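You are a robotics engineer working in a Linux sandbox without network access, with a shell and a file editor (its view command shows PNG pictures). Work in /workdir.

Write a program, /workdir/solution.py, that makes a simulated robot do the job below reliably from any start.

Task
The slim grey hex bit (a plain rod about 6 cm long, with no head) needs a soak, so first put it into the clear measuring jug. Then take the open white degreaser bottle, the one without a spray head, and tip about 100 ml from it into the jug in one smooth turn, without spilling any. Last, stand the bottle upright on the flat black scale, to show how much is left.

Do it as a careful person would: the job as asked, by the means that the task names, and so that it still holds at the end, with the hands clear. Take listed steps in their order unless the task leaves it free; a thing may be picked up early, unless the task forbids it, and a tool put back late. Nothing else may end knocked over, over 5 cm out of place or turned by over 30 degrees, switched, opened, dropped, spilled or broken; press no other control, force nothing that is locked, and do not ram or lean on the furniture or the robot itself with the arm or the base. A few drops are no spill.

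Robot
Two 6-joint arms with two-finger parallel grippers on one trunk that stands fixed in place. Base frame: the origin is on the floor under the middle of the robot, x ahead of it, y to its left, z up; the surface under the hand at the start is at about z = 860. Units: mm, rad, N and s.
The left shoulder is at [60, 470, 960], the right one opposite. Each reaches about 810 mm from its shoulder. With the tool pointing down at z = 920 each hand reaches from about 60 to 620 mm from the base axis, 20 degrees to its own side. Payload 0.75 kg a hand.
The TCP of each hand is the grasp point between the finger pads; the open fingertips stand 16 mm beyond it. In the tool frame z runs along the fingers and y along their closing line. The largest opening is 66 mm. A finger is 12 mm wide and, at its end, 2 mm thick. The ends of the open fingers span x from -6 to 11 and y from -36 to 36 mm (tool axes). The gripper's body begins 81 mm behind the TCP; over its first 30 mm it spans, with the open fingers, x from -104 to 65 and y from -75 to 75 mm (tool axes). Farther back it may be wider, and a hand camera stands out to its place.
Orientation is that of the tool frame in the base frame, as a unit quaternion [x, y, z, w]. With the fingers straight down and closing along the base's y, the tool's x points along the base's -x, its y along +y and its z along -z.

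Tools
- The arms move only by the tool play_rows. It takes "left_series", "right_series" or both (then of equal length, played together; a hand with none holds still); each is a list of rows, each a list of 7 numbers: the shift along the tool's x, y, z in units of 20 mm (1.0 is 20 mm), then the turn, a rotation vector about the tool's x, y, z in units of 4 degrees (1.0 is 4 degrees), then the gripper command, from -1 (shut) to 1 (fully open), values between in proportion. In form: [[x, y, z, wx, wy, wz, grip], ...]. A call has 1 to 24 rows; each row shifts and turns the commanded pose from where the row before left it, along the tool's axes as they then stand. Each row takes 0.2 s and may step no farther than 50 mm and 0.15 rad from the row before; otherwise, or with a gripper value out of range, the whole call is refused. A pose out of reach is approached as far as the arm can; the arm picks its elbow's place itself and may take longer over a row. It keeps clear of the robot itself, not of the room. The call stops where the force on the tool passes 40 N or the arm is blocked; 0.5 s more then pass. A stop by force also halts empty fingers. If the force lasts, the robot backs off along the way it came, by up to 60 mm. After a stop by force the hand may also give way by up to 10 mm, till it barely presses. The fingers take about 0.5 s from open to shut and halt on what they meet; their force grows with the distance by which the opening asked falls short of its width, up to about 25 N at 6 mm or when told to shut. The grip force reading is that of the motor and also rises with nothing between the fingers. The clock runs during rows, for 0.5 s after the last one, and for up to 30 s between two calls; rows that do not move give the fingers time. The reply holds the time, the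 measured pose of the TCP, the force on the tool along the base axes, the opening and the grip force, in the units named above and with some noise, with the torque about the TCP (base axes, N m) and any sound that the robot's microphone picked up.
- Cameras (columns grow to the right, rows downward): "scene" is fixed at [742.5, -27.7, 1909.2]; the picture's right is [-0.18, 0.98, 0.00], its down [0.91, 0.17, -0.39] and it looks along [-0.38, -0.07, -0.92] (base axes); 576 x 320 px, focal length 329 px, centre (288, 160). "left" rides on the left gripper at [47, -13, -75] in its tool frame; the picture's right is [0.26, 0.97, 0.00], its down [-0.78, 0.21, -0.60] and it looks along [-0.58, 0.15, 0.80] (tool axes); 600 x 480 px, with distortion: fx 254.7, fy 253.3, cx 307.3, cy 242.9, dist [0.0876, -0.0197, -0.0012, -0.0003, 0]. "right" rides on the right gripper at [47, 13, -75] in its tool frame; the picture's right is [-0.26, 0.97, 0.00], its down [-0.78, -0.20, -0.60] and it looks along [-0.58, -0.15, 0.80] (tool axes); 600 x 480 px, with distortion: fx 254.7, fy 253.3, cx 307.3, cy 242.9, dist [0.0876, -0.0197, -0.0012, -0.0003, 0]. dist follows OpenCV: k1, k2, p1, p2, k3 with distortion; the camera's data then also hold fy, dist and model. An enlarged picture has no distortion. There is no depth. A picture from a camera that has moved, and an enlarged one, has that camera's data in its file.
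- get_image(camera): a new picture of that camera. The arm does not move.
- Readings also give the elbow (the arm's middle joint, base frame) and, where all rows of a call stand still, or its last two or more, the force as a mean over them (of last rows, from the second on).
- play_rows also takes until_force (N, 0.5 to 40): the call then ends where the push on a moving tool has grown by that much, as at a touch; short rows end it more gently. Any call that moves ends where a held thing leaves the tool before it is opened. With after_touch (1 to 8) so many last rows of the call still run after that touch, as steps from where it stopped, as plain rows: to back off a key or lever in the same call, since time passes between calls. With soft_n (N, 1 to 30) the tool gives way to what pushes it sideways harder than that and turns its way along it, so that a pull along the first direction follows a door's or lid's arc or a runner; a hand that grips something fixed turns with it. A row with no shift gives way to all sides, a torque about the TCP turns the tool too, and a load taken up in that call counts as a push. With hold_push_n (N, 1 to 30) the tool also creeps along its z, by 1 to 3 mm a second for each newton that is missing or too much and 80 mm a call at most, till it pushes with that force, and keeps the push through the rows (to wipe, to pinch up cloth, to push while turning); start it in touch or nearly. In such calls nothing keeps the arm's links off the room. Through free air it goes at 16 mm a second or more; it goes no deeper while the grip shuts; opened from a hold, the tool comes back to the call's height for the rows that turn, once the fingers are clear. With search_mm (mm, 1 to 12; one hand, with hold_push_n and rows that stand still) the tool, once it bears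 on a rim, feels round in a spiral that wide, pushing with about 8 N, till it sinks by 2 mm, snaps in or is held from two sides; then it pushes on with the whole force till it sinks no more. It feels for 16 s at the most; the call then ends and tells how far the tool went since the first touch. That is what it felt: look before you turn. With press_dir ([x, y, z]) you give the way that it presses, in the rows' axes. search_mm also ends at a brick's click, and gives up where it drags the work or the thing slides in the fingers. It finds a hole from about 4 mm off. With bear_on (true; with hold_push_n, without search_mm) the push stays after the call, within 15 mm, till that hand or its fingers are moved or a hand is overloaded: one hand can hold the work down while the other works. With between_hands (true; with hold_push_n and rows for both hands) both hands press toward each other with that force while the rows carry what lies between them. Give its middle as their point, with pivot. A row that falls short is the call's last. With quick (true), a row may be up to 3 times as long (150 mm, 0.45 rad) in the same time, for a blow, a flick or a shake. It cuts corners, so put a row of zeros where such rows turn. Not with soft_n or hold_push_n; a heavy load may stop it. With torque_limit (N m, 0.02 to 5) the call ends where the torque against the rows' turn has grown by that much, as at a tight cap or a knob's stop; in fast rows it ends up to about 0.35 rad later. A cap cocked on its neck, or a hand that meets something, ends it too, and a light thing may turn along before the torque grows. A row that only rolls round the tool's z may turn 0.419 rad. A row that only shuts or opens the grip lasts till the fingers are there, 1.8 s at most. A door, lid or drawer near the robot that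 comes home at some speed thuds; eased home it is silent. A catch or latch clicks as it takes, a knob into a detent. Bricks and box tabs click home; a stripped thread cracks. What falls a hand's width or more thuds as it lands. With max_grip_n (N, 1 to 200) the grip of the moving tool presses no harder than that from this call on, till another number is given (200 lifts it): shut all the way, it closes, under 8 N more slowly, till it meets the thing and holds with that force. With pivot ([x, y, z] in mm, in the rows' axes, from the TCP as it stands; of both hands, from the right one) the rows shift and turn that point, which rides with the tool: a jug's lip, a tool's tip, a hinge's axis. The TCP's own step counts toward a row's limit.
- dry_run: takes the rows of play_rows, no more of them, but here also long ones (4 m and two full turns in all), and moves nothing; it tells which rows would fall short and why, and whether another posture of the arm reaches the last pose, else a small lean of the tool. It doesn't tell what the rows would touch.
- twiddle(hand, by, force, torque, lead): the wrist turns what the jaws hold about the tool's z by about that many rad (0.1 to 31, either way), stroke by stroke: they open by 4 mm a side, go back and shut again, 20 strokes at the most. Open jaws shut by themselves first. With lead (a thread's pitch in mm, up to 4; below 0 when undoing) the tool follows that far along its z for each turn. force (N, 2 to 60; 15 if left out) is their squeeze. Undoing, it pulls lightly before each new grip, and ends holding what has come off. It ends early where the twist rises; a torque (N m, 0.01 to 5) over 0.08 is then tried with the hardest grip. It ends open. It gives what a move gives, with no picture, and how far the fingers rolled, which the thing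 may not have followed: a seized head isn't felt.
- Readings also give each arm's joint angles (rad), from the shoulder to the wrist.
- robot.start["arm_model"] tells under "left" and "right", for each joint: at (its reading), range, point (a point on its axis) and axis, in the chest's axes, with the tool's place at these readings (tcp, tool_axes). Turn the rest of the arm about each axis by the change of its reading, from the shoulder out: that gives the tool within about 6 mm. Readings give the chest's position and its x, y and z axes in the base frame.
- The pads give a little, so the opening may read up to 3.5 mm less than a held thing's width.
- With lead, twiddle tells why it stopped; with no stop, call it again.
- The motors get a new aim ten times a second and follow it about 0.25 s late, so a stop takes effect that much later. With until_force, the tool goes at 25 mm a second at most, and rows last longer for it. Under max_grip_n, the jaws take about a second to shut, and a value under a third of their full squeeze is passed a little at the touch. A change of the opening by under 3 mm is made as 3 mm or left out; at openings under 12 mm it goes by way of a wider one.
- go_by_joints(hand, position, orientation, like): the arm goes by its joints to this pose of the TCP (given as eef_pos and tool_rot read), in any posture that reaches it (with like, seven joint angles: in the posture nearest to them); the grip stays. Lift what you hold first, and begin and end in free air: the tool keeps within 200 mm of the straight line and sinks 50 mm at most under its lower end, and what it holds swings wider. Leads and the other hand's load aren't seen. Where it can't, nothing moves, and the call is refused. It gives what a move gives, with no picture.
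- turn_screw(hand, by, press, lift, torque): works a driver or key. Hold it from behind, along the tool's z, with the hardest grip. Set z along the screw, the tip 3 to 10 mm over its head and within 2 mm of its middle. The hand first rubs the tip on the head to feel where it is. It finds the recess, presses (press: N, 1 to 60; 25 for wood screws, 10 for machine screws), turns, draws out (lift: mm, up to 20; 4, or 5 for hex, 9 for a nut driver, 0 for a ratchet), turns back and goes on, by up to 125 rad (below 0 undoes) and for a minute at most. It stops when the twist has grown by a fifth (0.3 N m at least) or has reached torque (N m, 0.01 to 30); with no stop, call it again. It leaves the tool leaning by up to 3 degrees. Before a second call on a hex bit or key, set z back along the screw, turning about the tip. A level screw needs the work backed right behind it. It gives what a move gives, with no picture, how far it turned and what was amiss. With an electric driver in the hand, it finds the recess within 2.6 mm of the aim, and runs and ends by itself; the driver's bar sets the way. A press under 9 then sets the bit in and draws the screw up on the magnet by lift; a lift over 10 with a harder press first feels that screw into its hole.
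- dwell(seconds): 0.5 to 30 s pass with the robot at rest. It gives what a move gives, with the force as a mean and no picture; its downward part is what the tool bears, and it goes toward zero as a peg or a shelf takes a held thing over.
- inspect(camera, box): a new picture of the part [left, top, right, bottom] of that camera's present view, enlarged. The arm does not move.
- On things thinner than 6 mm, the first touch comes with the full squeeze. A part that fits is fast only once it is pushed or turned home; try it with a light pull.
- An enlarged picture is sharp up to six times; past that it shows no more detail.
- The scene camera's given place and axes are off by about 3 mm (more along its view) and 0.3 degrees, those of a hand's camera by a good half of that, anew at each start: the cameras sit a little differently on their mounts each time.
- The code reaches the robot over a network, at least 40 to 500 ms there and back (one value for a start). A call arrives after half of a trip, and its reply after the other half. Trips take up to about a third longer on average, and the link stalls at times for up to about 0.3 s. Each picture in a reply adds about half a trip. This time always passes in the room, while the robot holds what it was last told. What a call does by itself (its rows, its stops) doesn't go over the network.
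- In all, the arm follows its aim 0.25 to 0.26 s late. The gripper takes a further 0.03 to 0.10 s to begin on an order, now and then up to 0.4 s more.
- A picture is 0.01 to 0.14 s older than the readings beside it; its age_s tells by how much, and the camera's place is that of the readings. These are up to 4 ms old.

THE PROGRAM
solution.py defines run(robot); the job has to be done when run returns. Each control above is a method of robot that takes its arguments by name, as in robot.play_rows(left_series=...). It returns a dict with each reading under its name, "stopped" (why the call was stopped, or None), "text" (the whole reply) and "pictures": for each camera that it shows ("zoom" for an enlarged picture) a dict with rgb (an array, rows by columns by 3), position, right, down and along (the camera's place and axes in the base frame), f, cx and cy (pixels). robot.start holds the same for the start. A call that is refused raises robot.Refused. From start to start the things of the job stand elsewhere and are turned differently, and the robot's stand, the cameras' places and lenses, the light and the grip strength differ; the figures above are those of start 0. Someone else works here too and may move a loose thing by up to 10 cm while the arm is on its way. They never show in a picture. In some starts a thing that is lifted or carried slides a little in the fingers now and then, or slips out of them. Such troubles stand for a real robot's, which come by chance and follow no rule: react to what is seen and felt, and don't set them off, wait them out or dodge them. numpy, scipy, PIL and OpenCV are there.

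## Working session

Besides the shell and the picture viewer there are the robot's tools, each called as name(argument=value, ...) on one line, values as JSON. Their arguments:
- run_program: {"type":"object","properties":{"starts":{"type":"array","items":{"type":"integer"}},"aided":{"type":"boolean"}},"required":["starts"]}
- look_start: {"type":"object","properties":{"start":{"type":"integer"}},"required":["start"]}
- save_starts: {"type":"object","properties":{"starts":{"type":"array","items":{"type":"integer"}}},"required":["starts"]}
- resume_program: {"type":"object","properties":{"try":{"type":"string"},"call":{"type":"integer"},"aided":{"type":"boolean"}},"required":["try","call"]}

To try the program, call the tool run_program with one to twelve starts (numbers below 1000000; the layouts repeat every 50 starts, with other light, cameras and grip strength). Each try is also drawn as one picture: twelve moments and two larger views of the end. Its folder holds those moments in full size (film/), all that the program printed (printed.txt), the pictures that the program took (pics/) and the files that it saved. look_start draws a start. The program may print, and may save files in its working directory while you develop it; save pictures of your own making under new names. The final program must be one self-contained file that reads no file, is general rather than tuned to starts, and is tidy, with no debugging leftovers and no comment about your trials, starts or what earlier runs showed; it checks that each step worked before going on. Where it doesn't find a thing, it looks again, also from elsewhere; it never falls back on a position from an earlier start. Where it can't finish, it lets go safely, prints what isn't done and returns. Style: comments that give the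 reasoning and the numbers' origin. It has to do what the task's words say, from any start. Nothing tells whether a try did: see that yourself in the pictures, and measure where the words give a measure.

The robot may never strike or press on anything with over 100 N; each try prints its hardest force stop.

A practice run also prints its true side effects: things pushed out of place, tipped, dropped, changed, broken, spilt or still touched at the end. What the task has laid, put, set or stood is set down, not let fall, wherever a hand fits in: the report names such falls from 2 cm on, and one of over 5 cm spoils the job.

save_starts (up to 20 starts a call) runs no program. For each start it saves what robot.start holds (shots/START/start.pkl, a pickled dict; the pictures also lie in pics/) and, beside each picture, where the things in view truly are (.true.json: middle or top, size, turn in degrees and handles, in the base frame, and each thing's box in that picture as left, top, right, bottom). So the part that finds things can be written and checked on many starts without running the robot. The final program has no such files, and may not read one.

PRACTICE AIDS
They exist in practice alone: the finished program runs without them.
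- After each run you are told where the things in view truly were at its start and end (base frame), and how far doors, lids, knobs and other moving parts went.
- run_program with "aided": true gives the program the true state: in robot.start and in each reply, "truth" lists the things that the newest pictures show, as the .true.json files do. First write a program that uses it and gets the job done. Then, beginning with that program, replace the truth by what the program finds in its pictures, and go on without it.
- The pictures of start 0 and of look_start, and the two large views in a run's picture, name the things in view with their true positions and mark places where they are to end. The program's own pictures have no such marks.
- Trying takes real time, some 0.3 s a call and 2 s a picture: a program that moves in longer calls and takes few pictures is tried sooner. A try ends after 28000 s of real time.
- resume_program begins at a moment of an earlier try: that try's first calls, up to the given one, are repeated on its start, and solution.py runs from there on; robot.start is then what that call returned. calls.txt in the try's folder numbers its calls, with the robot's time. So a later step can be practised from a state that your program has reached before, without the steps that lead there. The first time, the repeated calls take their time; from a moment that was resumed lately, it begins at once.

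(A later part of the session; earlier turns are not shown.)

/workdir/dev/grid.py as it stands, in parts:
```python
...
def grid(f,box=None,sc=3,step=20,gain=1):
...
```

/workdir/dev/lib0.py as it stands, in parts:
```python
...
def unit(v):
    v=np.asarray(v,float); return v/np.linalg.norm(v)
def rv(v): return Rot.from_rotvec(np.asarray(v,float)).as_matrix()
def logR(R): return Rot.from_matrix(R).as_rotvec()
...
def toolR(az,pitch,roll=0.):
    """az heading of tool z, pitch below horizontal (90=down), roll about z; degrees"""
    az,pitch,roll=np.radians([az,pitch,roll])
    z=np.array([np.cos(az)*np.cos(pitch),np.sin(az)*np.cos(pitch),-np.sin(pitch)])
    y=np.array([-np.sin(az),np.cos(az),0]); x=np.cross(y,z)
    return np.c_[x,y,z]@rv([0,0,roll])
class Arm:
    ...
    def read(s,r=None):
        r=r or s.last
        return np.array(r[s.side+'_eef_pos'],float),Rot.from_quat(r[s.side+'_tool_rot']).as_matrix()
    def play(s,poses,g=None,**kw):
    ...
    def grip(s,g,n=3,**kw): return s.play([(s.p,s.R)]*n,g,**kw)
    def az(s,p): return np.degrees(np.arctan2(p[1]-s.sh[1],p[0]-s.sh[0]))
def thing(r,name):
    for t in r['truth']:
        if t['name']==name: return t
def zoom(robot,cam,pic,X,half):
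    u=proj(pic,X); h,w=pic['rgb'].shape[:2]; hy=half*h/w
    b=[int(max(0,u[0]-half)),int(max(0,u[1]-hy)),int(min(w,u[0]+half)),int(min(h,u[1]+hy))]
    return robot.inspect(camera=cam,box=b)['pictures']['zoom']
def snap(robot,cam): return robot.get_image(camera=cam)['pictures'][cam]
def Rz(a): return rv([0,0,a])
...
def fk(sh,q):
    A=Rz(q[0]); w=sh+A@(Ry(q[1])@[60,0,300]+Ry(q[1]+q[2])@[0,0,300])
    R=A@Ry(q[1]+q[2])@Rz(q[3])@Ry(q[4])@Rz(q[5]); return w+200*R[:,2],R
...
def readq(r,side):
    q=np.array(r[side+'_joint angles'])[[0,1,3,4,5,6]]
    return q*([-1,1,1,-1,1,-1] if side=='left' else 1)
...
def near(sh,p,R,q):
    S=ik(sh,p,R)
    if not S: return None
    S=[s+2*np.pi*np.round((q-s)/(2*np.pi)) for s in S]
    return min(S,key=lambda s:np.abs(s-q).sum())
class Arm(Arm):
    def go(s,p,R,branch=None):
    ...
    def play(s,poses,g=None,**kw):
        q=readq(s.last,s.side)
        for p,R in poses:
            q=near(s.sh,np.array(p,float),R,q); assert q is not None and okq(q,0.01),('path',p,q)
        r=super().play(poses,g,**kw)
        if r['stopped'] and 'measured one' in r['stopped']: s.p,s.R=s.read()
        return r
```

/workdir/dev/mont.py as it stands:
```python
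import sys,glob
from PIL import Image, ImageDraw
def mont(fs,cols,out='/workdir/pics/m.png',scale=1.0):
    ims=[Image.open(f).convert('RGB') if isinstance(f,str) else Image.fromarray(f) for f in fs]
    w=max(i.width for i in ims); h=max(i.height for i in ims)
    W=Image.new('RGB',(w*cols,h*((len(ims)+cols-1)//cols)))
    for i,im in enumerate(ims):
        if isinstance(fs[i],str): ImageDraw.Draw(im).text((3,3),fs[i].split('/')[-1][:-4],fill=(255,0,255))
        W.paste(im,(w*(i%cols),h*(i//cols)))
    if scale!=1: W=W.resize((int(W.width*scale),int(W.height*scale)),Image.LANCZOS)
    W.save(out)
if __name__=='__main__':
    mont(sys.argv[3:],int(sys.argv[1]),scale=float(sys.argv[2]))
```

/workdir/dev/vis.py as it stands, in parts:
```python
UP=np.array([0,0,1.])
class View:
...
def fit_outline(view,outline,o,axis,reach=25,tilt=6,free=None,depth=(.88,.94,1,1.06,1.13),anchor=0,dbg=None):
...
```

View /workdir/pics/m.png

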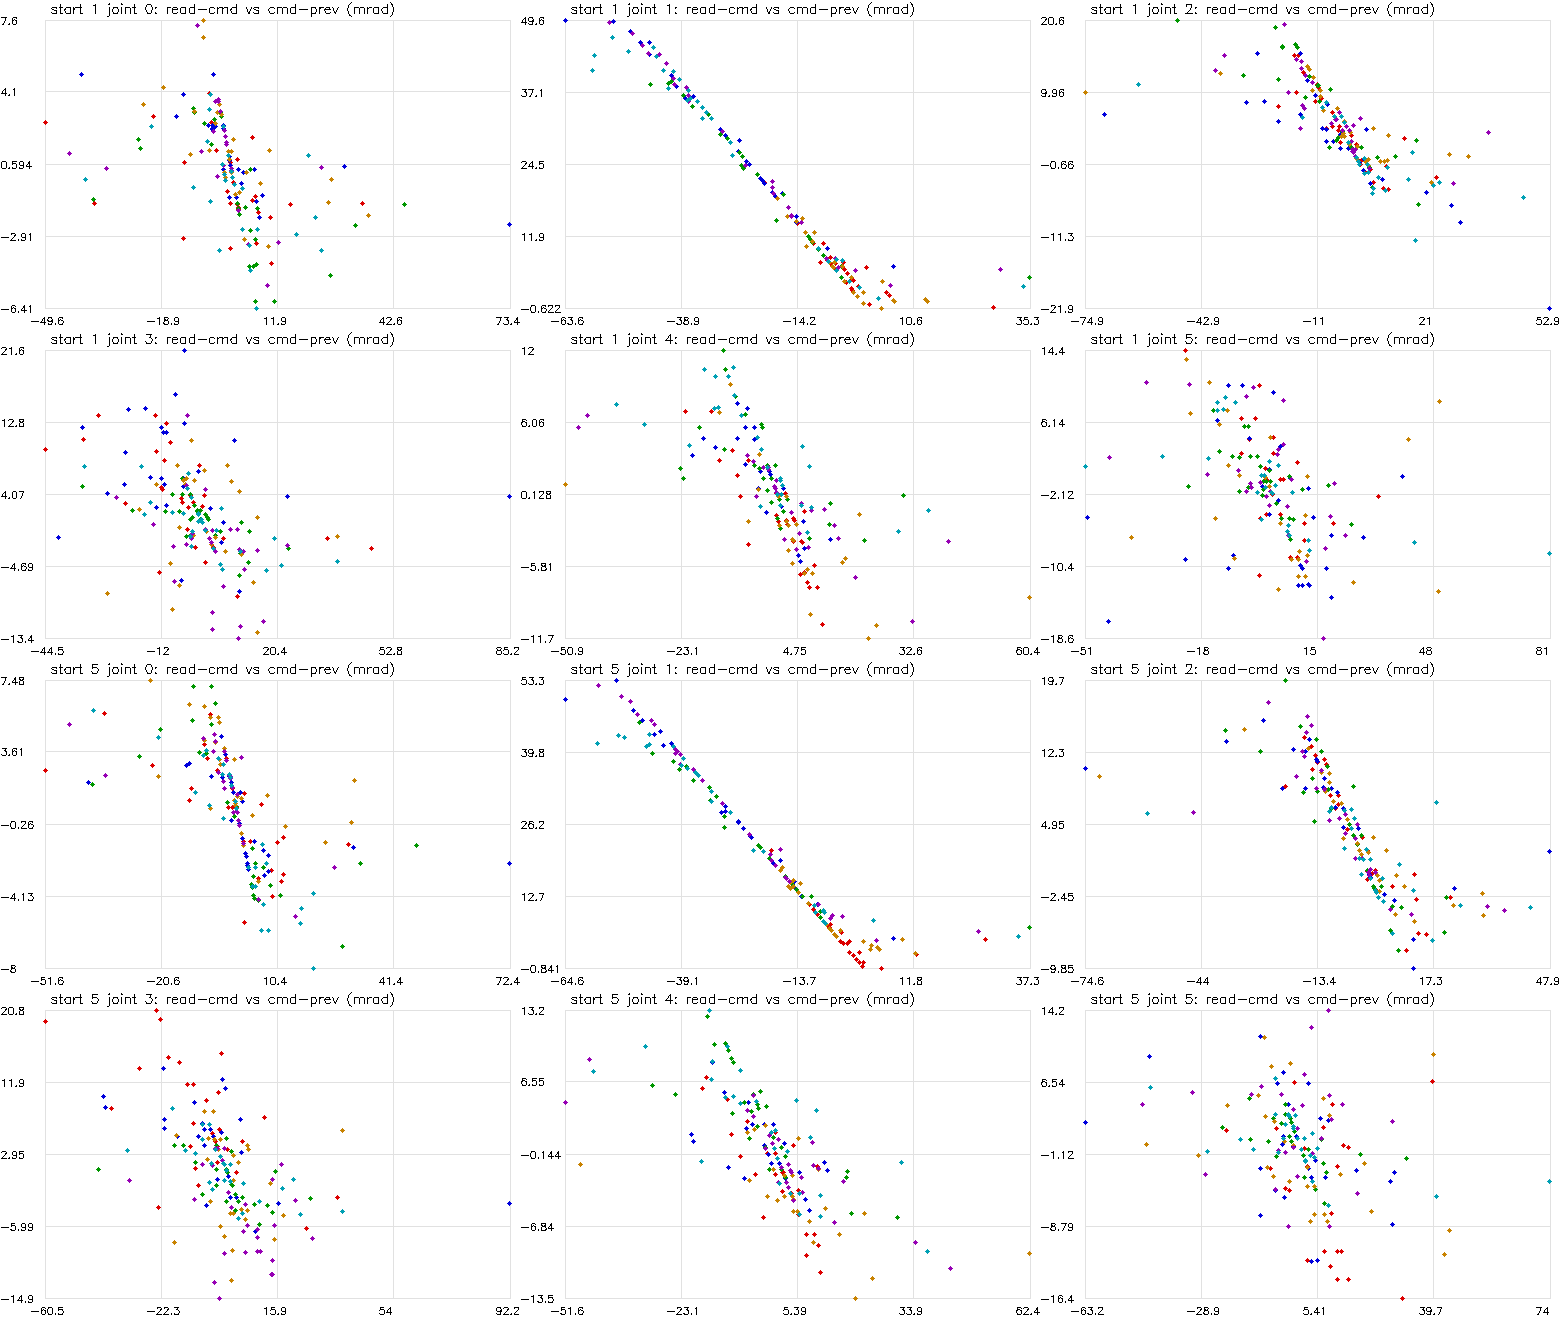

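```bash
cd /workdir/dev; cat >> lib0.py <<'E'
LAG_POS=np.array([3,-3,3,5,4,5])*1e-3; LAG_NEG=np.array([-3,-42,-10,-7,-5,-5])*1e-3
class Arm(Arm):
    def q(s): return near(s.sh,*s.read(),readq(s.last,s.side))
    def qc(s): return near(s.sh,s.p,s.R,readq(s.last,s.side))
    def follow(s,poses,g=None,**kw):
        q=s.q(); lag=s.qc()-q; out=[]; c=s.qc()
        for p,R in poses:
            qn=near(s.sh,np.array(p,float),R,q); assert qn is not None,p
            d=qn-q; k=np.clip(np.abs(d)/.002-.3,0,1)
            lag=lag+k*(np.where(d>0,np.maximum(LAG_POS+s.sag,np.minimum(lag,LAG_POS+s.sag+.004)),np.minimum(LAG_NEG+s.sag,np.maximum(lag,LAG_NEG+s.sag-.004)))-lag)
            P=fk(s.sh,qn+lag); P0=fk(s.sh,c)
            if np.linalg.norm(P[0]-P0[0])>48 or np.linalg.norm(logR(P0[1].T@P[1]))>.145: out.append(fk(s.sh,(qn+lag+c)/2))
            out.append(P); q=qn; c=qn+lag
        return s.play(out,g,**kw)
    sag=np.zeros(6)
    def line(s,p,R=None,step=20,rstep=5,tol=1.5,tries=3,**kw):
        p=np.array(p,float); sh=s.show; s.show=lambda:None
        R=s.read()[1] if R is None else R
        for i in range(tries):
            p0,R0=s.read(); w=logR(R0.T@R)
            if i and np.linalg.norm(p-p0)<tol and np.linalg.norm(w)<.012: break
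            n=max(1,int(np.ceil(max(np.linalg.norm(p-p0)/step,np.degrees(np.linalg.norm(w))/rstep))))
            r=s.follow([(p0+(p-p0)*k/n,R0@rv(w*k/n)) for k in range(1,n+1)],**kw)
            if r['stopped']: break
        s.show=sh; p0,R0=s.read(); k=s.side+'_'
        print('t',s.last['t'],'line',p,'err',p0-p,np.degrees(logR(R0@R.T)),'n',i,'lag',(1000*(s.qc()-s.q())).round(),'F',s.last[k+'force'],'M',s.last[k+'moment'],'gap',s.last[k+'finger_gap'])
        return s.last
def tb(r):
    t=thing(r,'degreaser bottle'); return t and (t['centre'],t['tilt'],t['foot_top_z'])
def grab_bottle(robot,a,top,az,pitch=0,depth=6,hz=180):
    R=toolR(az,pitch,180); u=R[:,2]; neck=top-[0,0,188-hz]; ax=UP
    a.go(neck-90*u+[0,0,30],R)
    for d in(55,25,25):
        p=snap(robot,a.side); o,ax,qual,n=fit_outline(View(p),bottle_outline,neck-hz*ax,ax,reach=30,anchor=170)
        z=zoom(robot,a.side,p,o+150*ax,150); o,ax,qual,n=fit_outline(View(z),bottle_outline,o,ax,reach=0,anchor=170)
        neck=o+hz*ax; print('neck',neck,np.degrees(ax[:2]),qual)
        R=rv(np.cross(UP,ax))@toolR(az,pitch,180); u=R[:,2]
        a.line(neck-d*u,R)
    a.line(neck-depth*u,R,step=8,tol=1)
    snap(robot,a.side)
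    a.grip(-1,5); print(tb(a.last)); return R
E
cat > e1.py <<'E'
def run(robot):
    B=np.array(thing(robot.start,'degreaser bottle')['centre']); top=np.array([B[0],B[1],1048.])
    S=np.array(thing(robot.start,'kitchen scale pan')['top']); J=np.array(thing(robot.start,'jug')['top'])
    a=Arm(robot,'right'); R=grab_bottle(robot,a,top,a.az(B)-20)
    snap(robot,'right'); p0,_=a.read()
    a.line(p0+[0,0,50],R,step=10); snap(robot,'right'); r=robot.get_image(camera='scene'); print(tb(r)); sc=r['pictures']['scene']
    off=p0-(top-[0,0,8]); az=a.az(S)-15
    R2=Rz(np.radians(az-(a.az(B)-20)))@R
    a.line(S+[-20,-20,180+30]+off,R2); r=robot.get_image(camera='scene'); print(tb(r))
    a.line(S+[-20,-20,180-6]+off,R2,step=5,tries=1); r=robot.get_image(camera='scene'); print(tb(r))
    zoom(robot,'scene',sc,S-[60,0,0],60)
    a.grip(1,5); robot.dwell(seconds=2); zoom(robot,'scene',sc,S-[60,0,0],60); snap(robot,'right')
E
cat lib0.py vis.py e1.py > ../solution.py
```

```text
(no output)
```

run_program(starts=[1], aided=true)

```text
start 1: the program ran to its end; ended at 42 s after 35 calls; force stops 0; side effects: none; picture: runs/008_start1/film.png
truly, at the start (base frame, mm): long hex bit middle [356.0, -50.0, 865.0], turned -90.0 degrees; jug top [352.0, 129.0, 864.0], turned -35.0 degrees; degreaser bottle middle [384.0, -130.0, 954.0], turned 57.0 degrees; measuring jug middle [364.0, 121.0, 932.0], turned -35.0 degrees; kitchen scale pan top [638.0, 50.0, 878.0], turned -90.0 degrees; stem bolt middle [599.0, 433.0, 905.0], turned to 0.0 degrees (shut -720.0, open 760.0); paint brush middle [555.0, -560.0, 868.0], turned -86.0 degrees; handlebar stem middle [586.0, 494.0, 880.0], turned -78.0 degrees; brake lever middle [538.0, 323.0, 868.0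], turned -165.0 degrees; grease tin middle [585.0, -360.0, 871.0], turned -90.0 degrees; brake lever arm middle [524.0, 257.0, 867.0], turned to -0.0 degrees (shut 0.0, open 32.0); sponge middle [350.0, 800.0, 876.0]; rag drawer middle [441.0, -510.0, 734.0], slid to 0.0 (shut 0.0, open 340.0)
truly, at the end (base frame, mm): long hex bit middle [356.0, -50.0, 865.0], turned -90.0 degrees; jug top [352.0, 129.0, 864.0], turned -35.0 degrees; degreaser bottle middle [613.0, 29.0, 972.0], turned 58.0 degrees; measuring jug middle [364.0, 121.0, 932.0], turned -35.0 degrees; kitchen scale middle [620.0, 50.0, 869.0], turned -90.0 degrees; kitchen scale tare button middle [534.0, -5.0, 879.0], slid to -0.0 (shut 0.0, open 2.0); cleaning brush middle [595.0, -140.0, 877.0], turned -5.0 degrees; degreaser bottle cap middle [750.0, -100.0, 868.0], turned -90.0 degrees; oil can middle [840.0, 70.0, 953.0], turned 70.0 degrees; brake lever arm middle [524.0, 257.0, 867.0], turned to -0.0 degrees (shut 0.0, open 32.0); bolt middle [725.0, -200.0, 869.0], turned -30.0 degrees; rear lamp button middle [745.0, 270.0, 912.0], slid to -0.0 (shut 0.0, open 2.0); rack clamp middle [649.0, 283.0, 867.0], turned -60.0 degrees; rear bike lamp middle [769.0, 270.0, 904.0], turned -90.0 degrees; sanding block middle [600.0, -240.0, 875.0], turned 0.0 degrees; nut middle [695.0, -245.0, 864.0], turned 10.0 degrees
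truly, parts that move: stem bolt turns from -720 (shut) to 760 (open) degrees: 0 at the start, 0 to 0 on the way, 0 at the end; brake lever arm turns from 0 (shut) to 32 (open) degrees: -0 at the start, -0 to -0 on the way, -0 at the end; rag drawer slides from 0 (shut) to 340 (open) mm: 0 at the start, 0 to 0 on the way, 0 at the end; tube drawer slides from 0 (shut) to 340 (open) mm: 0 at the start, 0 to 0 on the way, 0 at the end; brake lever screw turns from -720 (shut) to 760 (open) degrees: 0 at the start, 0 to 0 on the way, 0 at the end; rack clamp bolt turns from -720 (shut) to 760 (open) degrees: 0 at the start, 0 to 0 on the way, 0 at the end; rear lamp button slides from 0 (shut) to 2 (open) mm: -0 at the start, -0 to -0 on the way, -0 at the end; gauge needle turns from 0 (shut) to 270 (open) degrees: 44.9 at the start, 44.9 to 44.9 on the way, 44.9 at the end
go [ 1.28 -0.22  2.5  -2.12  1.02 -0.7 ]
t 3.3 right cmd [ 303.37 -169.99 1070.  ] err [ 1.73 -1.31 -0.3 ] rerr [ 0.34  0.33 -0.65] F [-0.2, 0.8, 4.7] None M [0.18, -0.2, -0.34] gap 66.1 0.1 q [1.272, -0.216, 0.0, 2.496, -2.112, 1.028, -0.702] []
neck [ 397.75 -146.44 1037.44] [ 0.4  -0.86] 0.79736155
t 6.1 line [ 348.48 -170.88 1037.42] err [-0.78 -0.92  0.88] [ 0.05 -0.02  0.28] n 1 lag [ -1.   5. -15.  -4.   6.   2.] F [-5.6, -7.9, 1.7] M [0.15, -0.2, -0.22] gap 66.1
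neck [ 398.84 -144.61 1040.2 ] [-0.07 -1.61] 0.88614345
t 9.8 line [ 376.45 -155.72 1039.86] err [ 0.75 -0.28 -0.66] [-0.04  0.11  0.04] n 2 lag [ -4.   1. -14.  -7.  -3.   4.] F [-5.4, -6.2, 1.0] M [0.21, -0.31, -0.3] gap 66.1
neck [ 398.34 -143.03 1039.89] [ 0.33 -1.3 ] 0.922491
t 14.3 line [ 375.94 -154.14 1039.77] err [0.26 0.54 0.23] [ 0.3  -0.04  0.1 ] n 2 lag [ -5.  -2. -12.  -6.  -7.  -3.] F [-5.5, -5.6, 2.0] M [0.17, -0.24, -0.22] gap 66.1
t 17.8 line [ 392.96 -145.7  1039.87] err [-0.26  0.8   3.73] [-0.04 -0.71  0.27] n 2 lag [ -0. -38.  -7.   2.   4.  -4.] F [2.1, 4.5, -6.4] M [-0.09, 0.37, 0.1] gap 66.1
t 20.6 right cmd [ 391.9  -147.42 1063.74] err [  0.2    2.42 -18.54] rerr [-1.88  1.46  0.2 ] F [4.5, 7.1, 0.2] [3.81, 6.32, -1.61] M [-0.14, 0.29, 0.08] gap 26.6 33.1 q [0.991, 0.044, 0.0, 2.33, -2.471, 0.944, -0.429] []
([384.0, -130.0, 954.0], 0, [860.0, 1048.0])
t 25.0 line [ 392.1 -145.  1095.2] err [-0.1  0.4 -1.1] [ 0.13  0.34 -0.31] n 2 lag [ -3. -19. -11. -21.   5.  10.] F [-2.2, -6.5, -4.0] M [-0.15, 0.47, 0.21] gap 26.6
([382.0, -130.0, 1005.0], 1, [910.0, 1099.0])
t 32.1 line [ 626.1   15.  1093.2] err [ 0.5  3.1 -6.4] [-0.3   0.39  0.35] n 2 lag [  1. -60.  13. -19.  14.  17.] F [14.5, 12.7, -6.5] M [-0.05, 0.19, 0.42] gap 26.6
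([616.0, 32.0, 997.0], 1, [903.0, 1092.0])
t 34.6 line [ 626.1   15.  1057.2] err [-0.5 -0.6  4.2] [ 0.41 -0.85 -0.07] n 0 lag [  1.   1.   3.  22.  -3. -21.] F [13.5, 10.6, 8.0] M [0.03, 0.26, 0.24] gap 25.8
([613.0, 29.0, 972.0], 0, [878.0, 1066.0])
t 37.7 right cmd [ 625.48   14.28 1057.67] err [ 0.02  0.02 -7.47] rerr [-0.24  0.44  0.04] F [-0.7, 0.9, 2.9] [1.49, 1.73, 3.51] M [0.03, -0.26, -0.28] gap 65.5 0.0 q [0.794, 0.826, 0.0, 0.979, -2.173, 0.398, -0.911] []
```

```bash
cd /workdir; python3 dev/mont.py 4 0.75 $(ls runs/008_start1/pics/*png | tail -n 14 | grep -v scene | head -12)
```

```text
(no output)
```

View /workdir/pics/m.png

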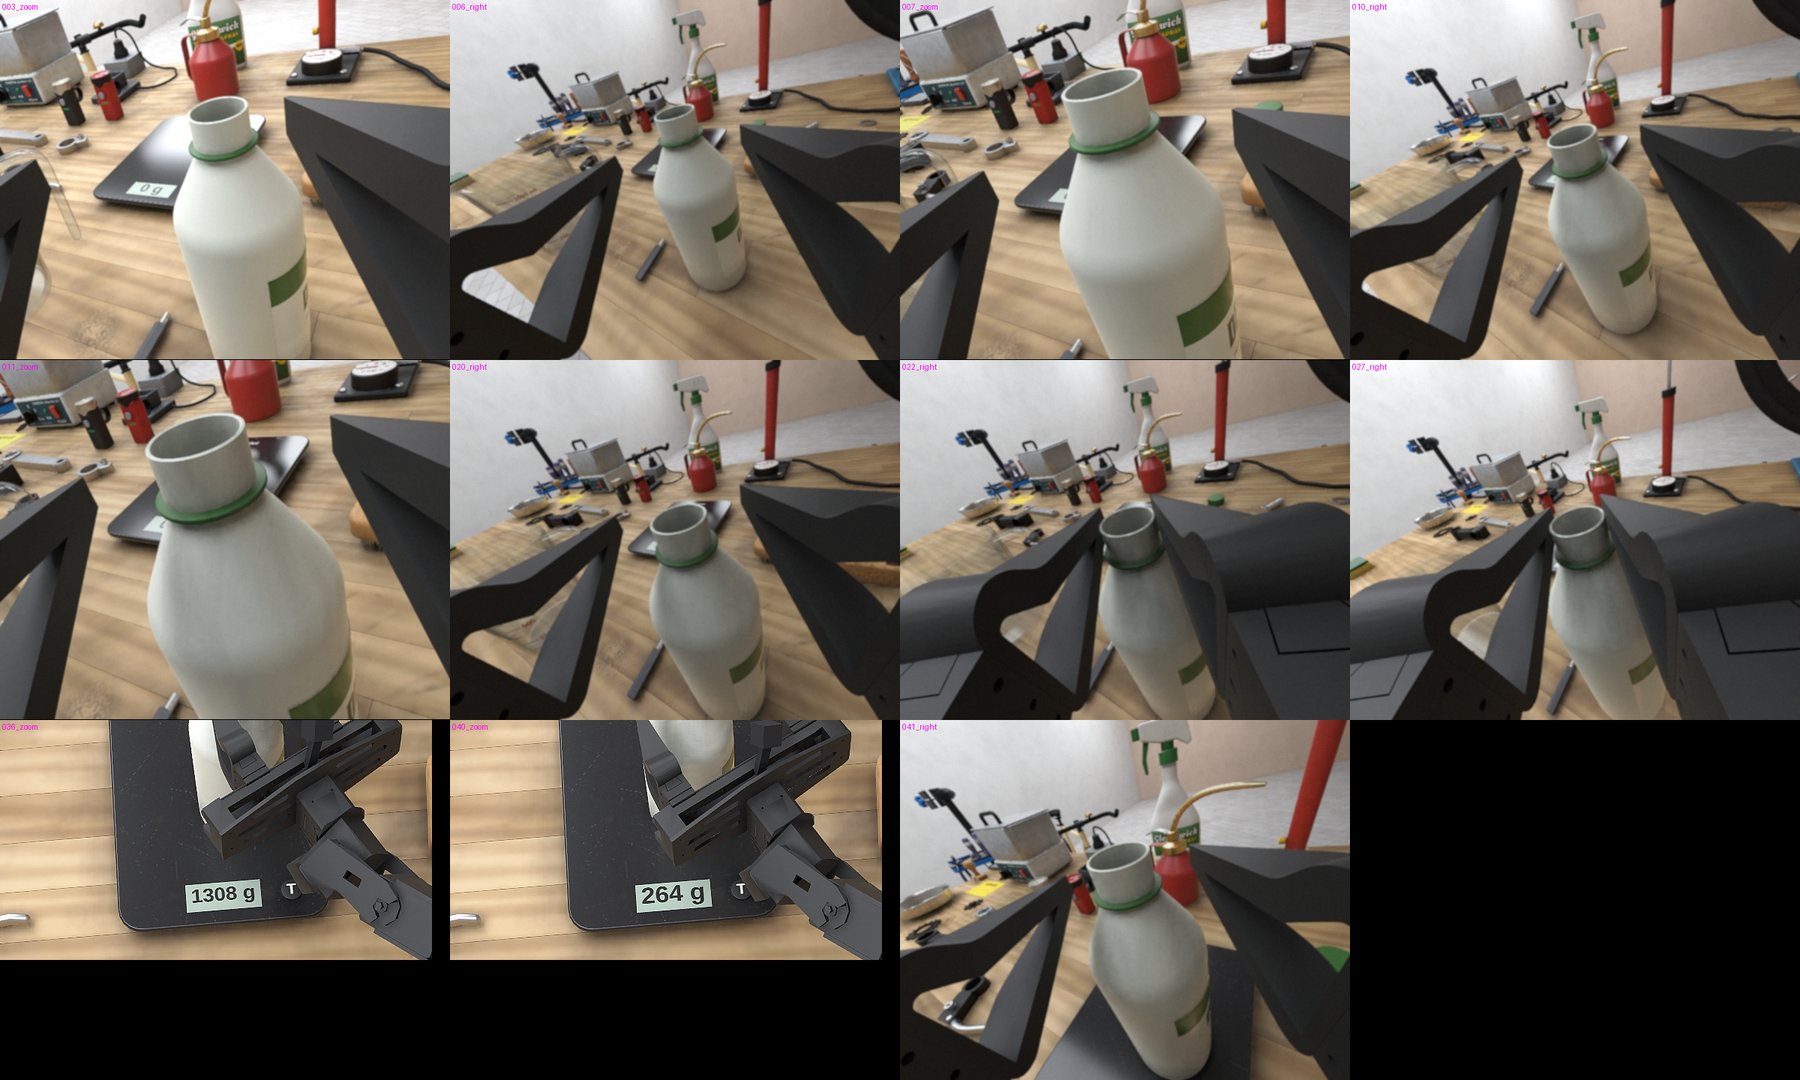

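```bash
cd /workdir/dev; python3 - <<'E'
s=open('lib0.py').read()
s=s.replace("""        s.show=sh; p0,R0=s.read(); k=s.side+'_'
""","""        if relax and not r['stopped']: s.play([fk(s.sh,s.q()+s.sag+(LAG_POS+LAG_NEG)/2*np.array([1,.7,1,1,1,1]))])
        s.show=sh; p0,R0=s.read(); k=s.side+'_'
""").replace("tol=1.5,tries=3,**kw","tol=1.5,tries=3,relax=False,**kw").replace("a.line(neck-depth*u,R,step=8,tol=1)","a.line(neck-depth*u,R,step=8,tol=1.5,relax=True)").replace("for d in(55,25,25)","for d in(45,25)").replace("hz=180","hz=179")
open('lib0.py','w').write(s)
E
cat > e1.py <<'E'
def run(robot):
    B=np.array(thing(robot.start,'degreaser bottle')['centre']); top=np.array([B[0],B[1],1048.])
    S=np.array(thing(robot.start,'kitchen scale pan')['top']); J=np.array(thing(robot.start,'jug')['top'])
    b=Arm(robot,'left'); Rl=toolR(-85,-3,180); b.go(J+[0,0,165]-165*Rl[:,2],Rl)
    a=Arm(robot,'right'); az0=a.az(B)-20; R=grab_bottle(robot,a,top,az0)
    snap(robot,'right'); p0,_=a.read()
    a.line(p0+[0,0,40],R,step=10); r=robot.get_image(camera='scene'); print(tb(r)); sc=r['pictures']['scene']
    off=p0-(top-[0,0,9]); az=a.az(J)-20
    R2=Rz(np.radians(az-az0))@R; v=np.array([-np.sin(np.radians(az)),np.cos(np.radians(az)),0])
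    C=np.array([J[0],J[1],1075])+off
    a.line(C-125*v,R2); a.line(C-70*v,R2@Rz(np.radians(-40)),tries=1)
    a.line(C-15*v,R2@Rz(np.radians(-62)))
    for t in range(62,96,3):
        a.line(C-15*v,R2@Rz(np.radians(-t)),tries=1); r=robot.get_image(camera='left'); print(t,tb(r))
        if t in(62,80,92): snap(robot,'right'); zoom(robot,'scene',sc,J+[0,0,100],70)
    a.line(C-15*v,R2@Rz(np.radians(-62)),tries=1)
    a.line(C-70*v,R2@Rz(np.radians(-40)),tries=1);a.line(C-125*v,R2)
    p=snap(robot,'left'); zoom(robot,'left',p,J,80); zoom(robot,'scene',sc,J+[0,0,50],48)
    az=a.az(S)-15; R2=Rz(np.radians(az-az0))@R
    a.line(S+[-20,-20,180+30]+off,R2); a.line(S+[-20,-20,180-2]+off,R2,step=5,tries=1)
    a.grip(1,5); zoom(robot,'scene',sc,S-[60,0,0],60)
E
cat lib0.py vis.py e1.py > ../solution.py
```

```text
(no output)
```

run_program(starts=[1], aided=true)

```text
start 1: the program ran to its end; ended at 77 s after 70 calls; force stops 0; side effects: jug was pushed out of place; picture: runs/009_start1/film.png
truly, at the start (base frame, mm): long hex bit middle [356.0, -50.0, 865.0], turned -90.0 degrees; jug top [352.0, 129.0, 864.0], turned -35.0 degrees; degreaser bottle middle [384.0, -130.0, 954.0], turned 57.0 degrees; measuring jug middle [364.0, 121.0, 932.0], turned -35.0 degrees; kitchen scale pan top [638.0, 50.0, 878.0], turned -90.0 degrees; stem bolt middle [599.0, 433.0, 905.0], turned to 0.0 degrees (shut -720.0, open 760.0); paint brush middle [555.0, -560.0, 868.0], turned -86.0 degrees; handlebar stem middle [586.0, 494.0, 880.0], turned -78.0 degrees; brake lever middle [538.0, 323.0, 868.0], turned -165.0 degrees; grease tin middle [585.0, -360.0, 871.0], turned -90.0 degrees; brake lever arm middle [524.0, 257.0, 867.0], turned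 to -0.0 degrees (shut 0.0, open 32.0); sponge middle [350.0, 800.0, 876.0]; rag drawer middle [441.0, -510.0, 734.0], slid to 0.0 (shut 0.0, open 340.0)
truly, at the end (base frame, mm): long hex bit middle [356.0, -50.0, 865.0], turned -90.0 degrees; jug top [338.0, 115.0, 864.0], turned 3.0 degrees; degreaser bottle middle [625.0, 31.0, 972.0], turned 57.0 degrees; measuring jug middle [352.0, 115.0, 932.0], turned 3.0 degrees; kitchen scale pan top [638.0, 50.0, 878.0], turned -90.0 degrees; kitchen scale middle [620.0, 50.0, 869.0], turned -90.0 degrees; kitchen scale tare button middle [534.0, -5.0, 879.0], slid to -0.0 (shut 0.0, open 2.0); cleaning brush middle [595.0, -140.0, 877.0], turned -5.0 degrees; brake lever screw middle [523.0, 319.0, 881.0], turned to 0.0 degrees (shut -720.0, open 760.0); brake lever arm middle [524.0, 257.0, 867.0], turned to -0.0 degrees (shut 0.0, open 32.0); brake lever middle [538.0, 323.0, 868.0], turned -165.0 degrees; degreaser bottle cap middle [750.0, -100.0, 868.0], turned -90.0 degrees; oil can middle [840.0, 70.0, 953.0], turned 70.0 degrees; rear lamp button middle [745.0, 270.0, 912.0], slid to -0.0 (shut 0.0, open 2.0); bolt middle [725.0, -200.0, 869.0], turned -30.0 degrees; rack clamp middle [649.0, 283.0, 867.0], turned -60.0 degrees
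truly, parts that move: stem bolt turns from -720 (shut) to 760 (open) degrees: 0 at the start, 0 to 0 on the way, 0 at the end; brake lever arm turns from 0 (shut) to 32 (open) degrees: -0 at the start, -0 to -0 on the way, -0 at the end; rag drawer slides from 0 (shut) to 340 (open) mm: 0 at the start, 0 to 0 on the way, 0 at the end; tube drawer slides from 0 (shut) to 340 (open) mm: 0 at the start, 0 to 0 on the way, 0 at the end; spares drawer slides from 0 (shut) to 340 (open) mm: 0 at the start, 0 to 0 on the way, 0 at the end; front lamp button slides from 0 (shut) to 2 (open) mm: -0 at the start, -0 to -0 on the way, -0 at the end; brake lever screw turns from -720 (shut) to 760 (open) degrees: 0 at the start, 0 to 0 on the way, 0 at the end; rack clamp bolt turns from -720 (shut) to 760 (open) degrees: 0 at the start, 0 to 0 on the way, 0 at the end
 -13. -13.  12. -26.] F [2.0, 6.5, -7.9] M [0.06, 0.61, 0.21] gap 25.2
77 ([421.0, 62.0, 1053.0], 76, [986.0, 1121.0])
t 47.4 line [ 372.52  103.51 1074.8 ] err [ 0.68 -0.11 -0.4 ] [ 0.71  0.64 -0.07] n 0 lag [  2. -48. -12. -11.   7. -27.] F [3.8, 8.0, -7.9] M [0.26, 0.23, -0.03] gap 25.2
80 ([421.0, 62.0, 1059.0], 79, [996.0, 1122.0])
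t 50.0 line [ 372.52  103.51 1074.8 ] err [0.68 0.09 0.5 ] [0.81 0.76 0.09] n 0 lag [  4. -47.  -9.  -6.   5. -30.] F [0.9, 3.1, -8.5] M [0.32, 0.09, -0.11] gap 25.2
83 ([422.0, 61.0, 1064.0], 82, [1005.0, 1123.0])
t 51.5 line [ 372.52  103.51 1074.8 ] err [-0.22 -0.41 -1.5 ] [ 0.92  1.16 -0.07] n 0 lag [  3. -47.  -5.   0.   4. -33.] F [7.2, 15.4, -7.1] M [0.3, 0.03, -0.15] gap 25.2
86 ([421.0, 60.0, 1066.0], 85, [1011.0, 1121.0])
t 53.0 line [ 372.52  103.51 1074.8 ] err [-0.42 -0.41 -1.4 ] [0.66 1.09 0.05] n 0 lag [  2. -46. -13. -11.   6. -28.] F [1.2, 1.0, -7.9] M [0.3, 0.36, -0.1] gap 25.2
89 ([421.0, 60.0, 1071.0], 88, [1021.0, 1121.0])
t 54.6 line [ 372.52  103.51 1074.8 ] err [-0.52  0.19  1.8 ] [ 0.57  0.35 -0.01] n 0 lag [  1. -27. -12. -14.   5. -16.] F [-4.4, -10.9, -3.7] M [0.23, 0.41, -0.04] gap 25.2
92 ([421.0, 61.0, 1079.0], 92, [1030.0, 1128.0])
t 57.1 line [ 372.52  103.51 1074.8 ] err [-0.82  0.49  1.7 ] [0.64 0.24 0.27] n 0 lag [ -1. -12.  -3.  -1.   5. -27.] F [0.5, 2.0, 3.1] M [0.21, 0.26, -0.07] gap 25.2
95 ([421.0, 61.0, 1083.0], 95, [1029.0, 1137.0])
t 59.9 line [ 372.52  103.51 1074.8 ] err [ 0.68 -1.21 -1.8 ] [ 0.72  1.21 -0.23] n 0 lag [ -0. -11.  -6.  -5.   5. -12.] F [-0.6, -1.5, 1.8] M [0.07, 0.19, 0.03] gap 25.2
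t 61.7 line [ 410.74   63.96 1074.8 ] err [ 0.66  0.54 -8.7 ] [-0.54  1.05  0.15] n 0 lag [ -1. -51.   0.  -8.   5.  -4.] F [7.6, 17.3, -6.8] M [0.39, -0.1, -0.29] gap 25.2
t 66.3 line [ 448.95   24.4  1074.8 ] err [ 0.35 -1.6  -2.1 ] [-0.14  0.39  0.02] n 2 lag [ -1. -27. -20.   9.  11. -13.] F [-4.2, -5.0, -3.7] M [-0.37, 0.36, 0.2] gap 25.2
t 72.8 line [ 628.1   15.3 1087.8] err [ 0.2  0.2 -8.6] [-0.5   0.71  0.1 ] n 2 lag [  1. -47.  -7. -11.   9.   6.] F [16.2, 12.1, -6.3] M [-0.15, 0.11, 0.44] gap 25.2
t 74.8 line [ 628.1   15.3 1055.8] err [-0.5 -1.2  3. ] [-0.05 -0.1  -0.16] n 0 lag [  1.   5.  -2. -18.   7.  16.] F [-2.7, -3.6, 6.5] M [-0.1, 0.4, 0.33] gap 25.2
t 76.8 right cmd [ 627.61   14.82 1058.21] err [-0.31  0.38 -7.91] rerr [-0.37  0.59  0.26] F [1.7, 0.5, 4.7] [2.27, 0.81, 5.24] M [-0.06, 0.34, 0.34] gap 66.1 0.1 q [0.792, 0.836, 0.0, 0.969, -2.206, 0.4, -0.881] []
```

```bash
cd /workdir; grep -E '^[0-9]+ \(' runs/009_start1/printed.txt | head -5; python3 dev/mont.py 5 0.64 $(ls runs/009_start1/pics/*png | tail -n 23 | head -12) $(ls runs/009_start1/pics/*png | tail -n 8)
```

```text
62 ([414.0, 69.0, 1029.0], 61, [943.0, 1114.0])
65 ([416.0, 68.0, 1035.0], 65, [953.0, 1117.0])
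68 ([419.0, 65.0, 1039.0], 68, [960.0, 1117.0])
71 ([420.0, 62.0, 1041.0], 70, [965.0, 1117.0])
74 ([418.0, 64.0, 1048.0], 73, [977.0, 1119.0])
```

View /workdir/pics/m.png

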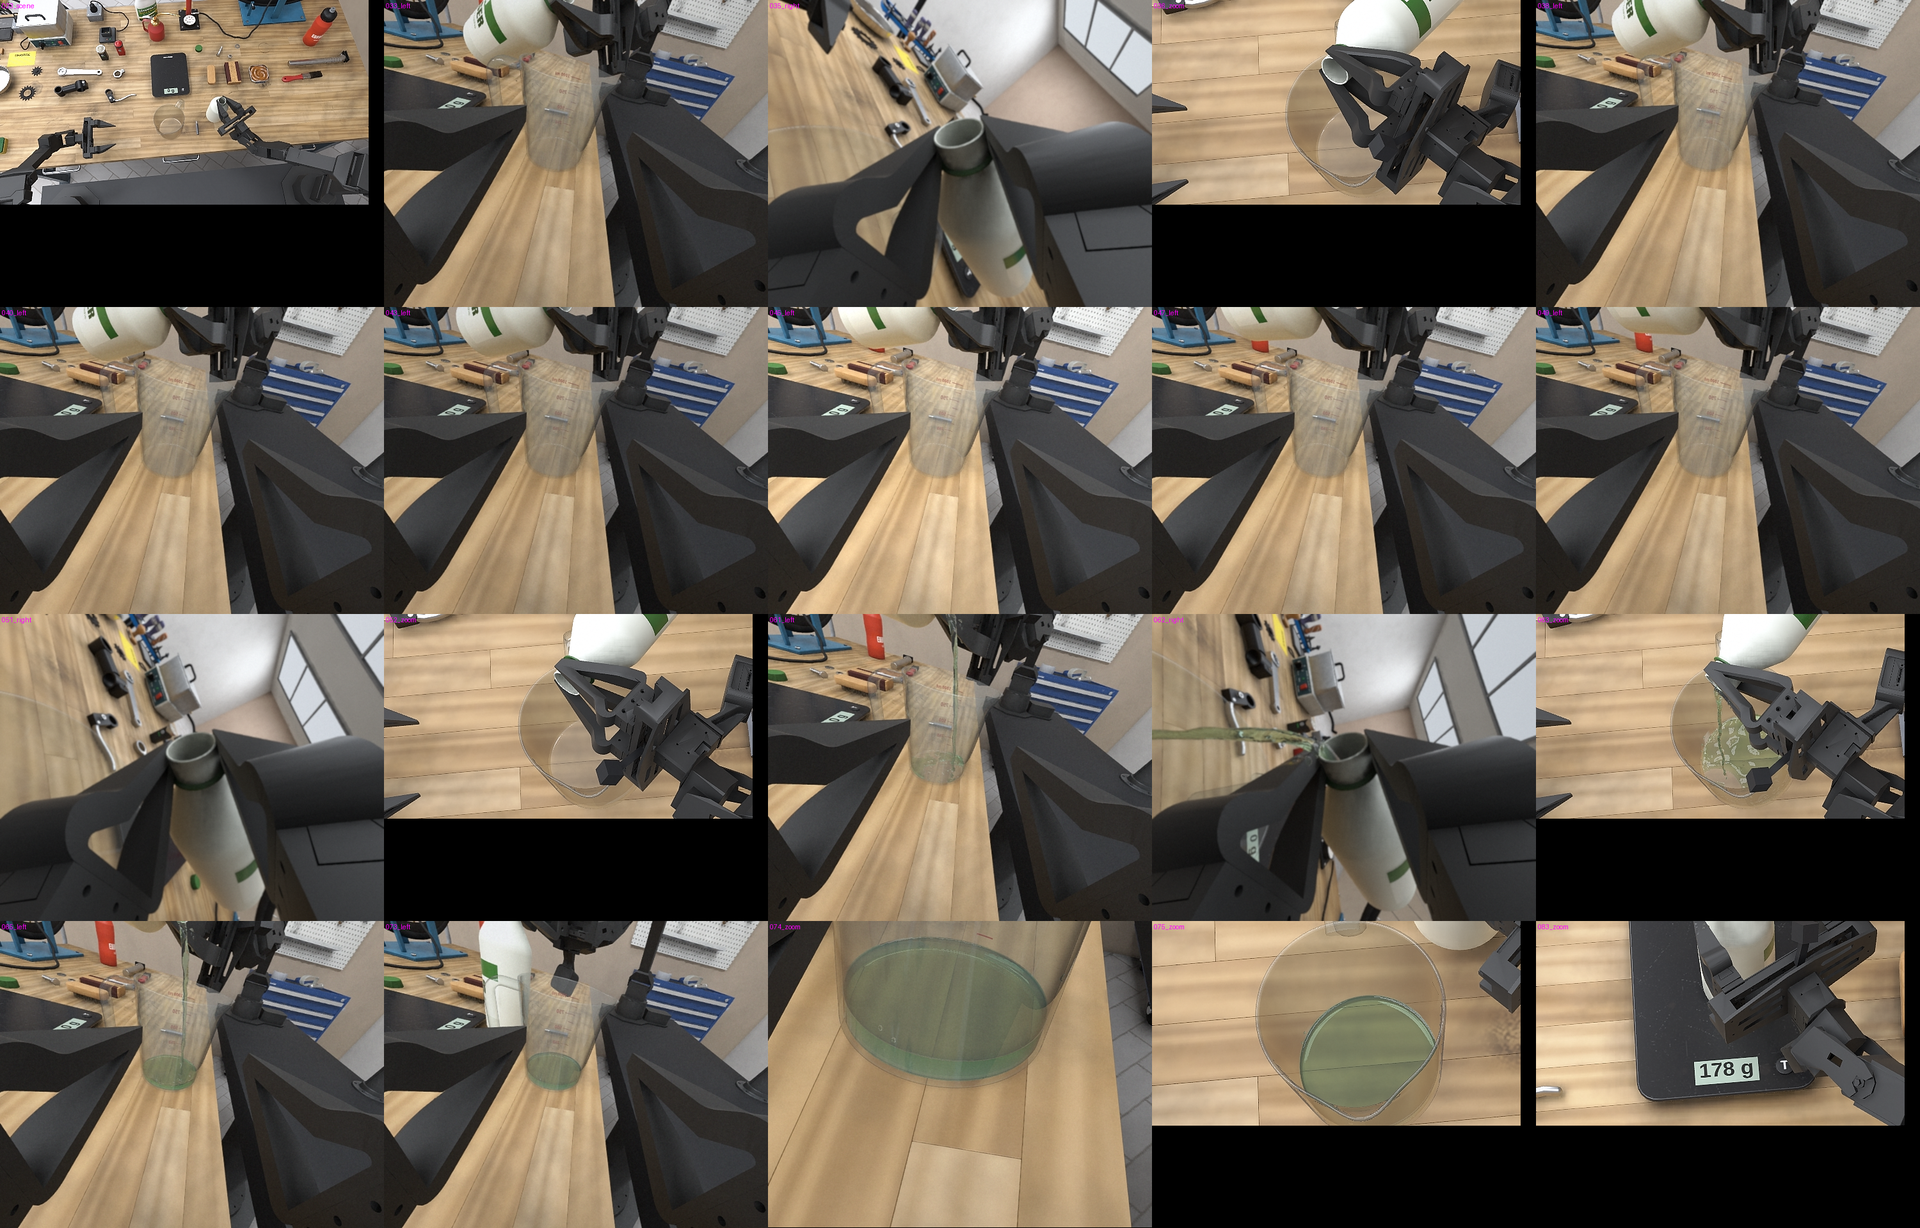

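```bash
cd /workdir; ls runs/009_start1/pics/*png | tail -n 15 | xargs -n1 basename | tr '\n' ' '; python3 -c "
import sys,glob; sys.path.insert(0,'dev')
from mont import mont; from grid import grid
fs=sorted(glob.glob('runs/009_start1/pics/*left.png'))[-7:-1]
mont([grid(f,(190,0,380,280),2,1000) for f in fs]+[grid(f,(100,130,380,300),1.35,1000) for f in sorted(glob.glob('runs/009_start1/pics/*right.png'))[-2:]],4)
"
```

```text
047_left.png 049_left.png 051_right.png 052_zoom.png 054_left.png 056_left.png 059_left.png 061_left.png 062_right.png 063_zoom.png 065_left.png 073_left.png 074_zoom.png 075_zoom.png 083_zoom.png 
```

View /workdir/pics/m.png

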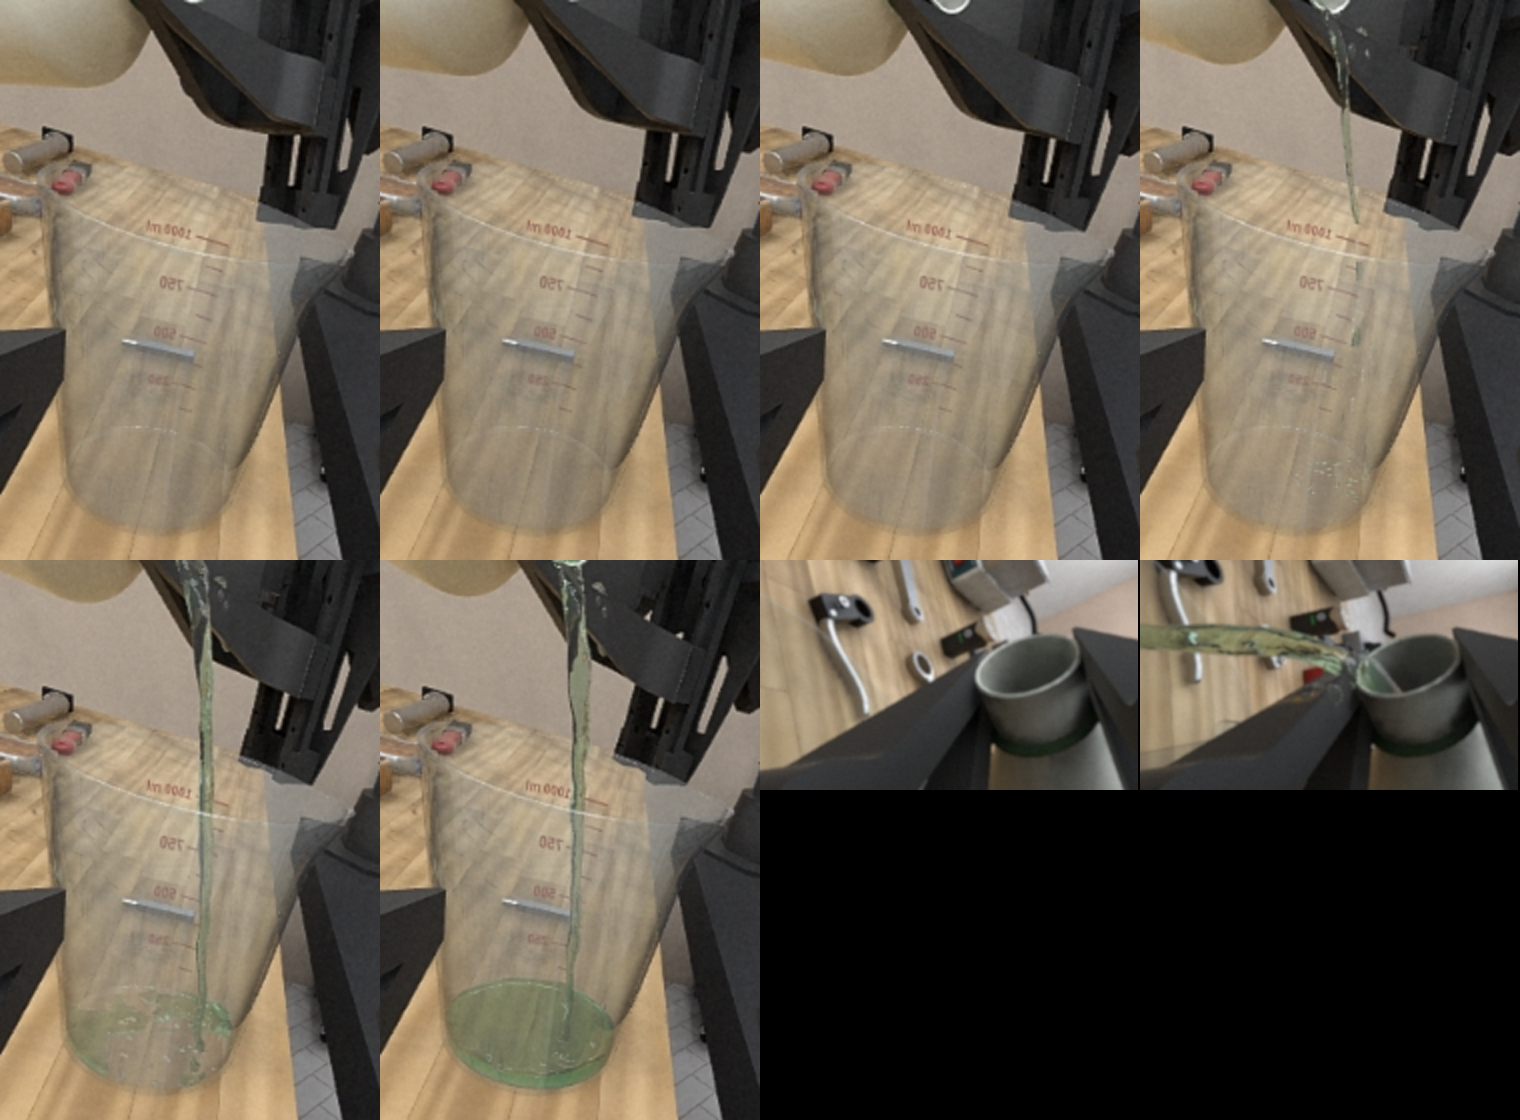

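```bash
cd /workdir/dev; cat > e1.py <<'E'
def run(robot):
    sc=robot.start['pictures']['scene']; a=Arm(robot,'left'); C=np.array(sc['position']); P=np.array([330,60,1300.])
    d=unit(P-C)
    z=unit(np.cross(d,[1,0,0])); z*=-np.sign(z[1]); 
    for x,g in((-d,1),(-d,-.7),(np.cross(z,d),-.7),(d,-.7)):
        R=np.c_[x,np.cross(z,x),z]; a.go(P,R); a.grip(g,4); zoom(robot,'scene',sc,P-110*z,110); snap(robot,'left')
    snap(robot,'scene')
    for g in(1,.5,0,-.3,-.7,-1): a.grip(g,4); snap(robot,'left')
E
cat lib0.py vis.py e1.py > ../solution.py
```

```text
(no output)
```

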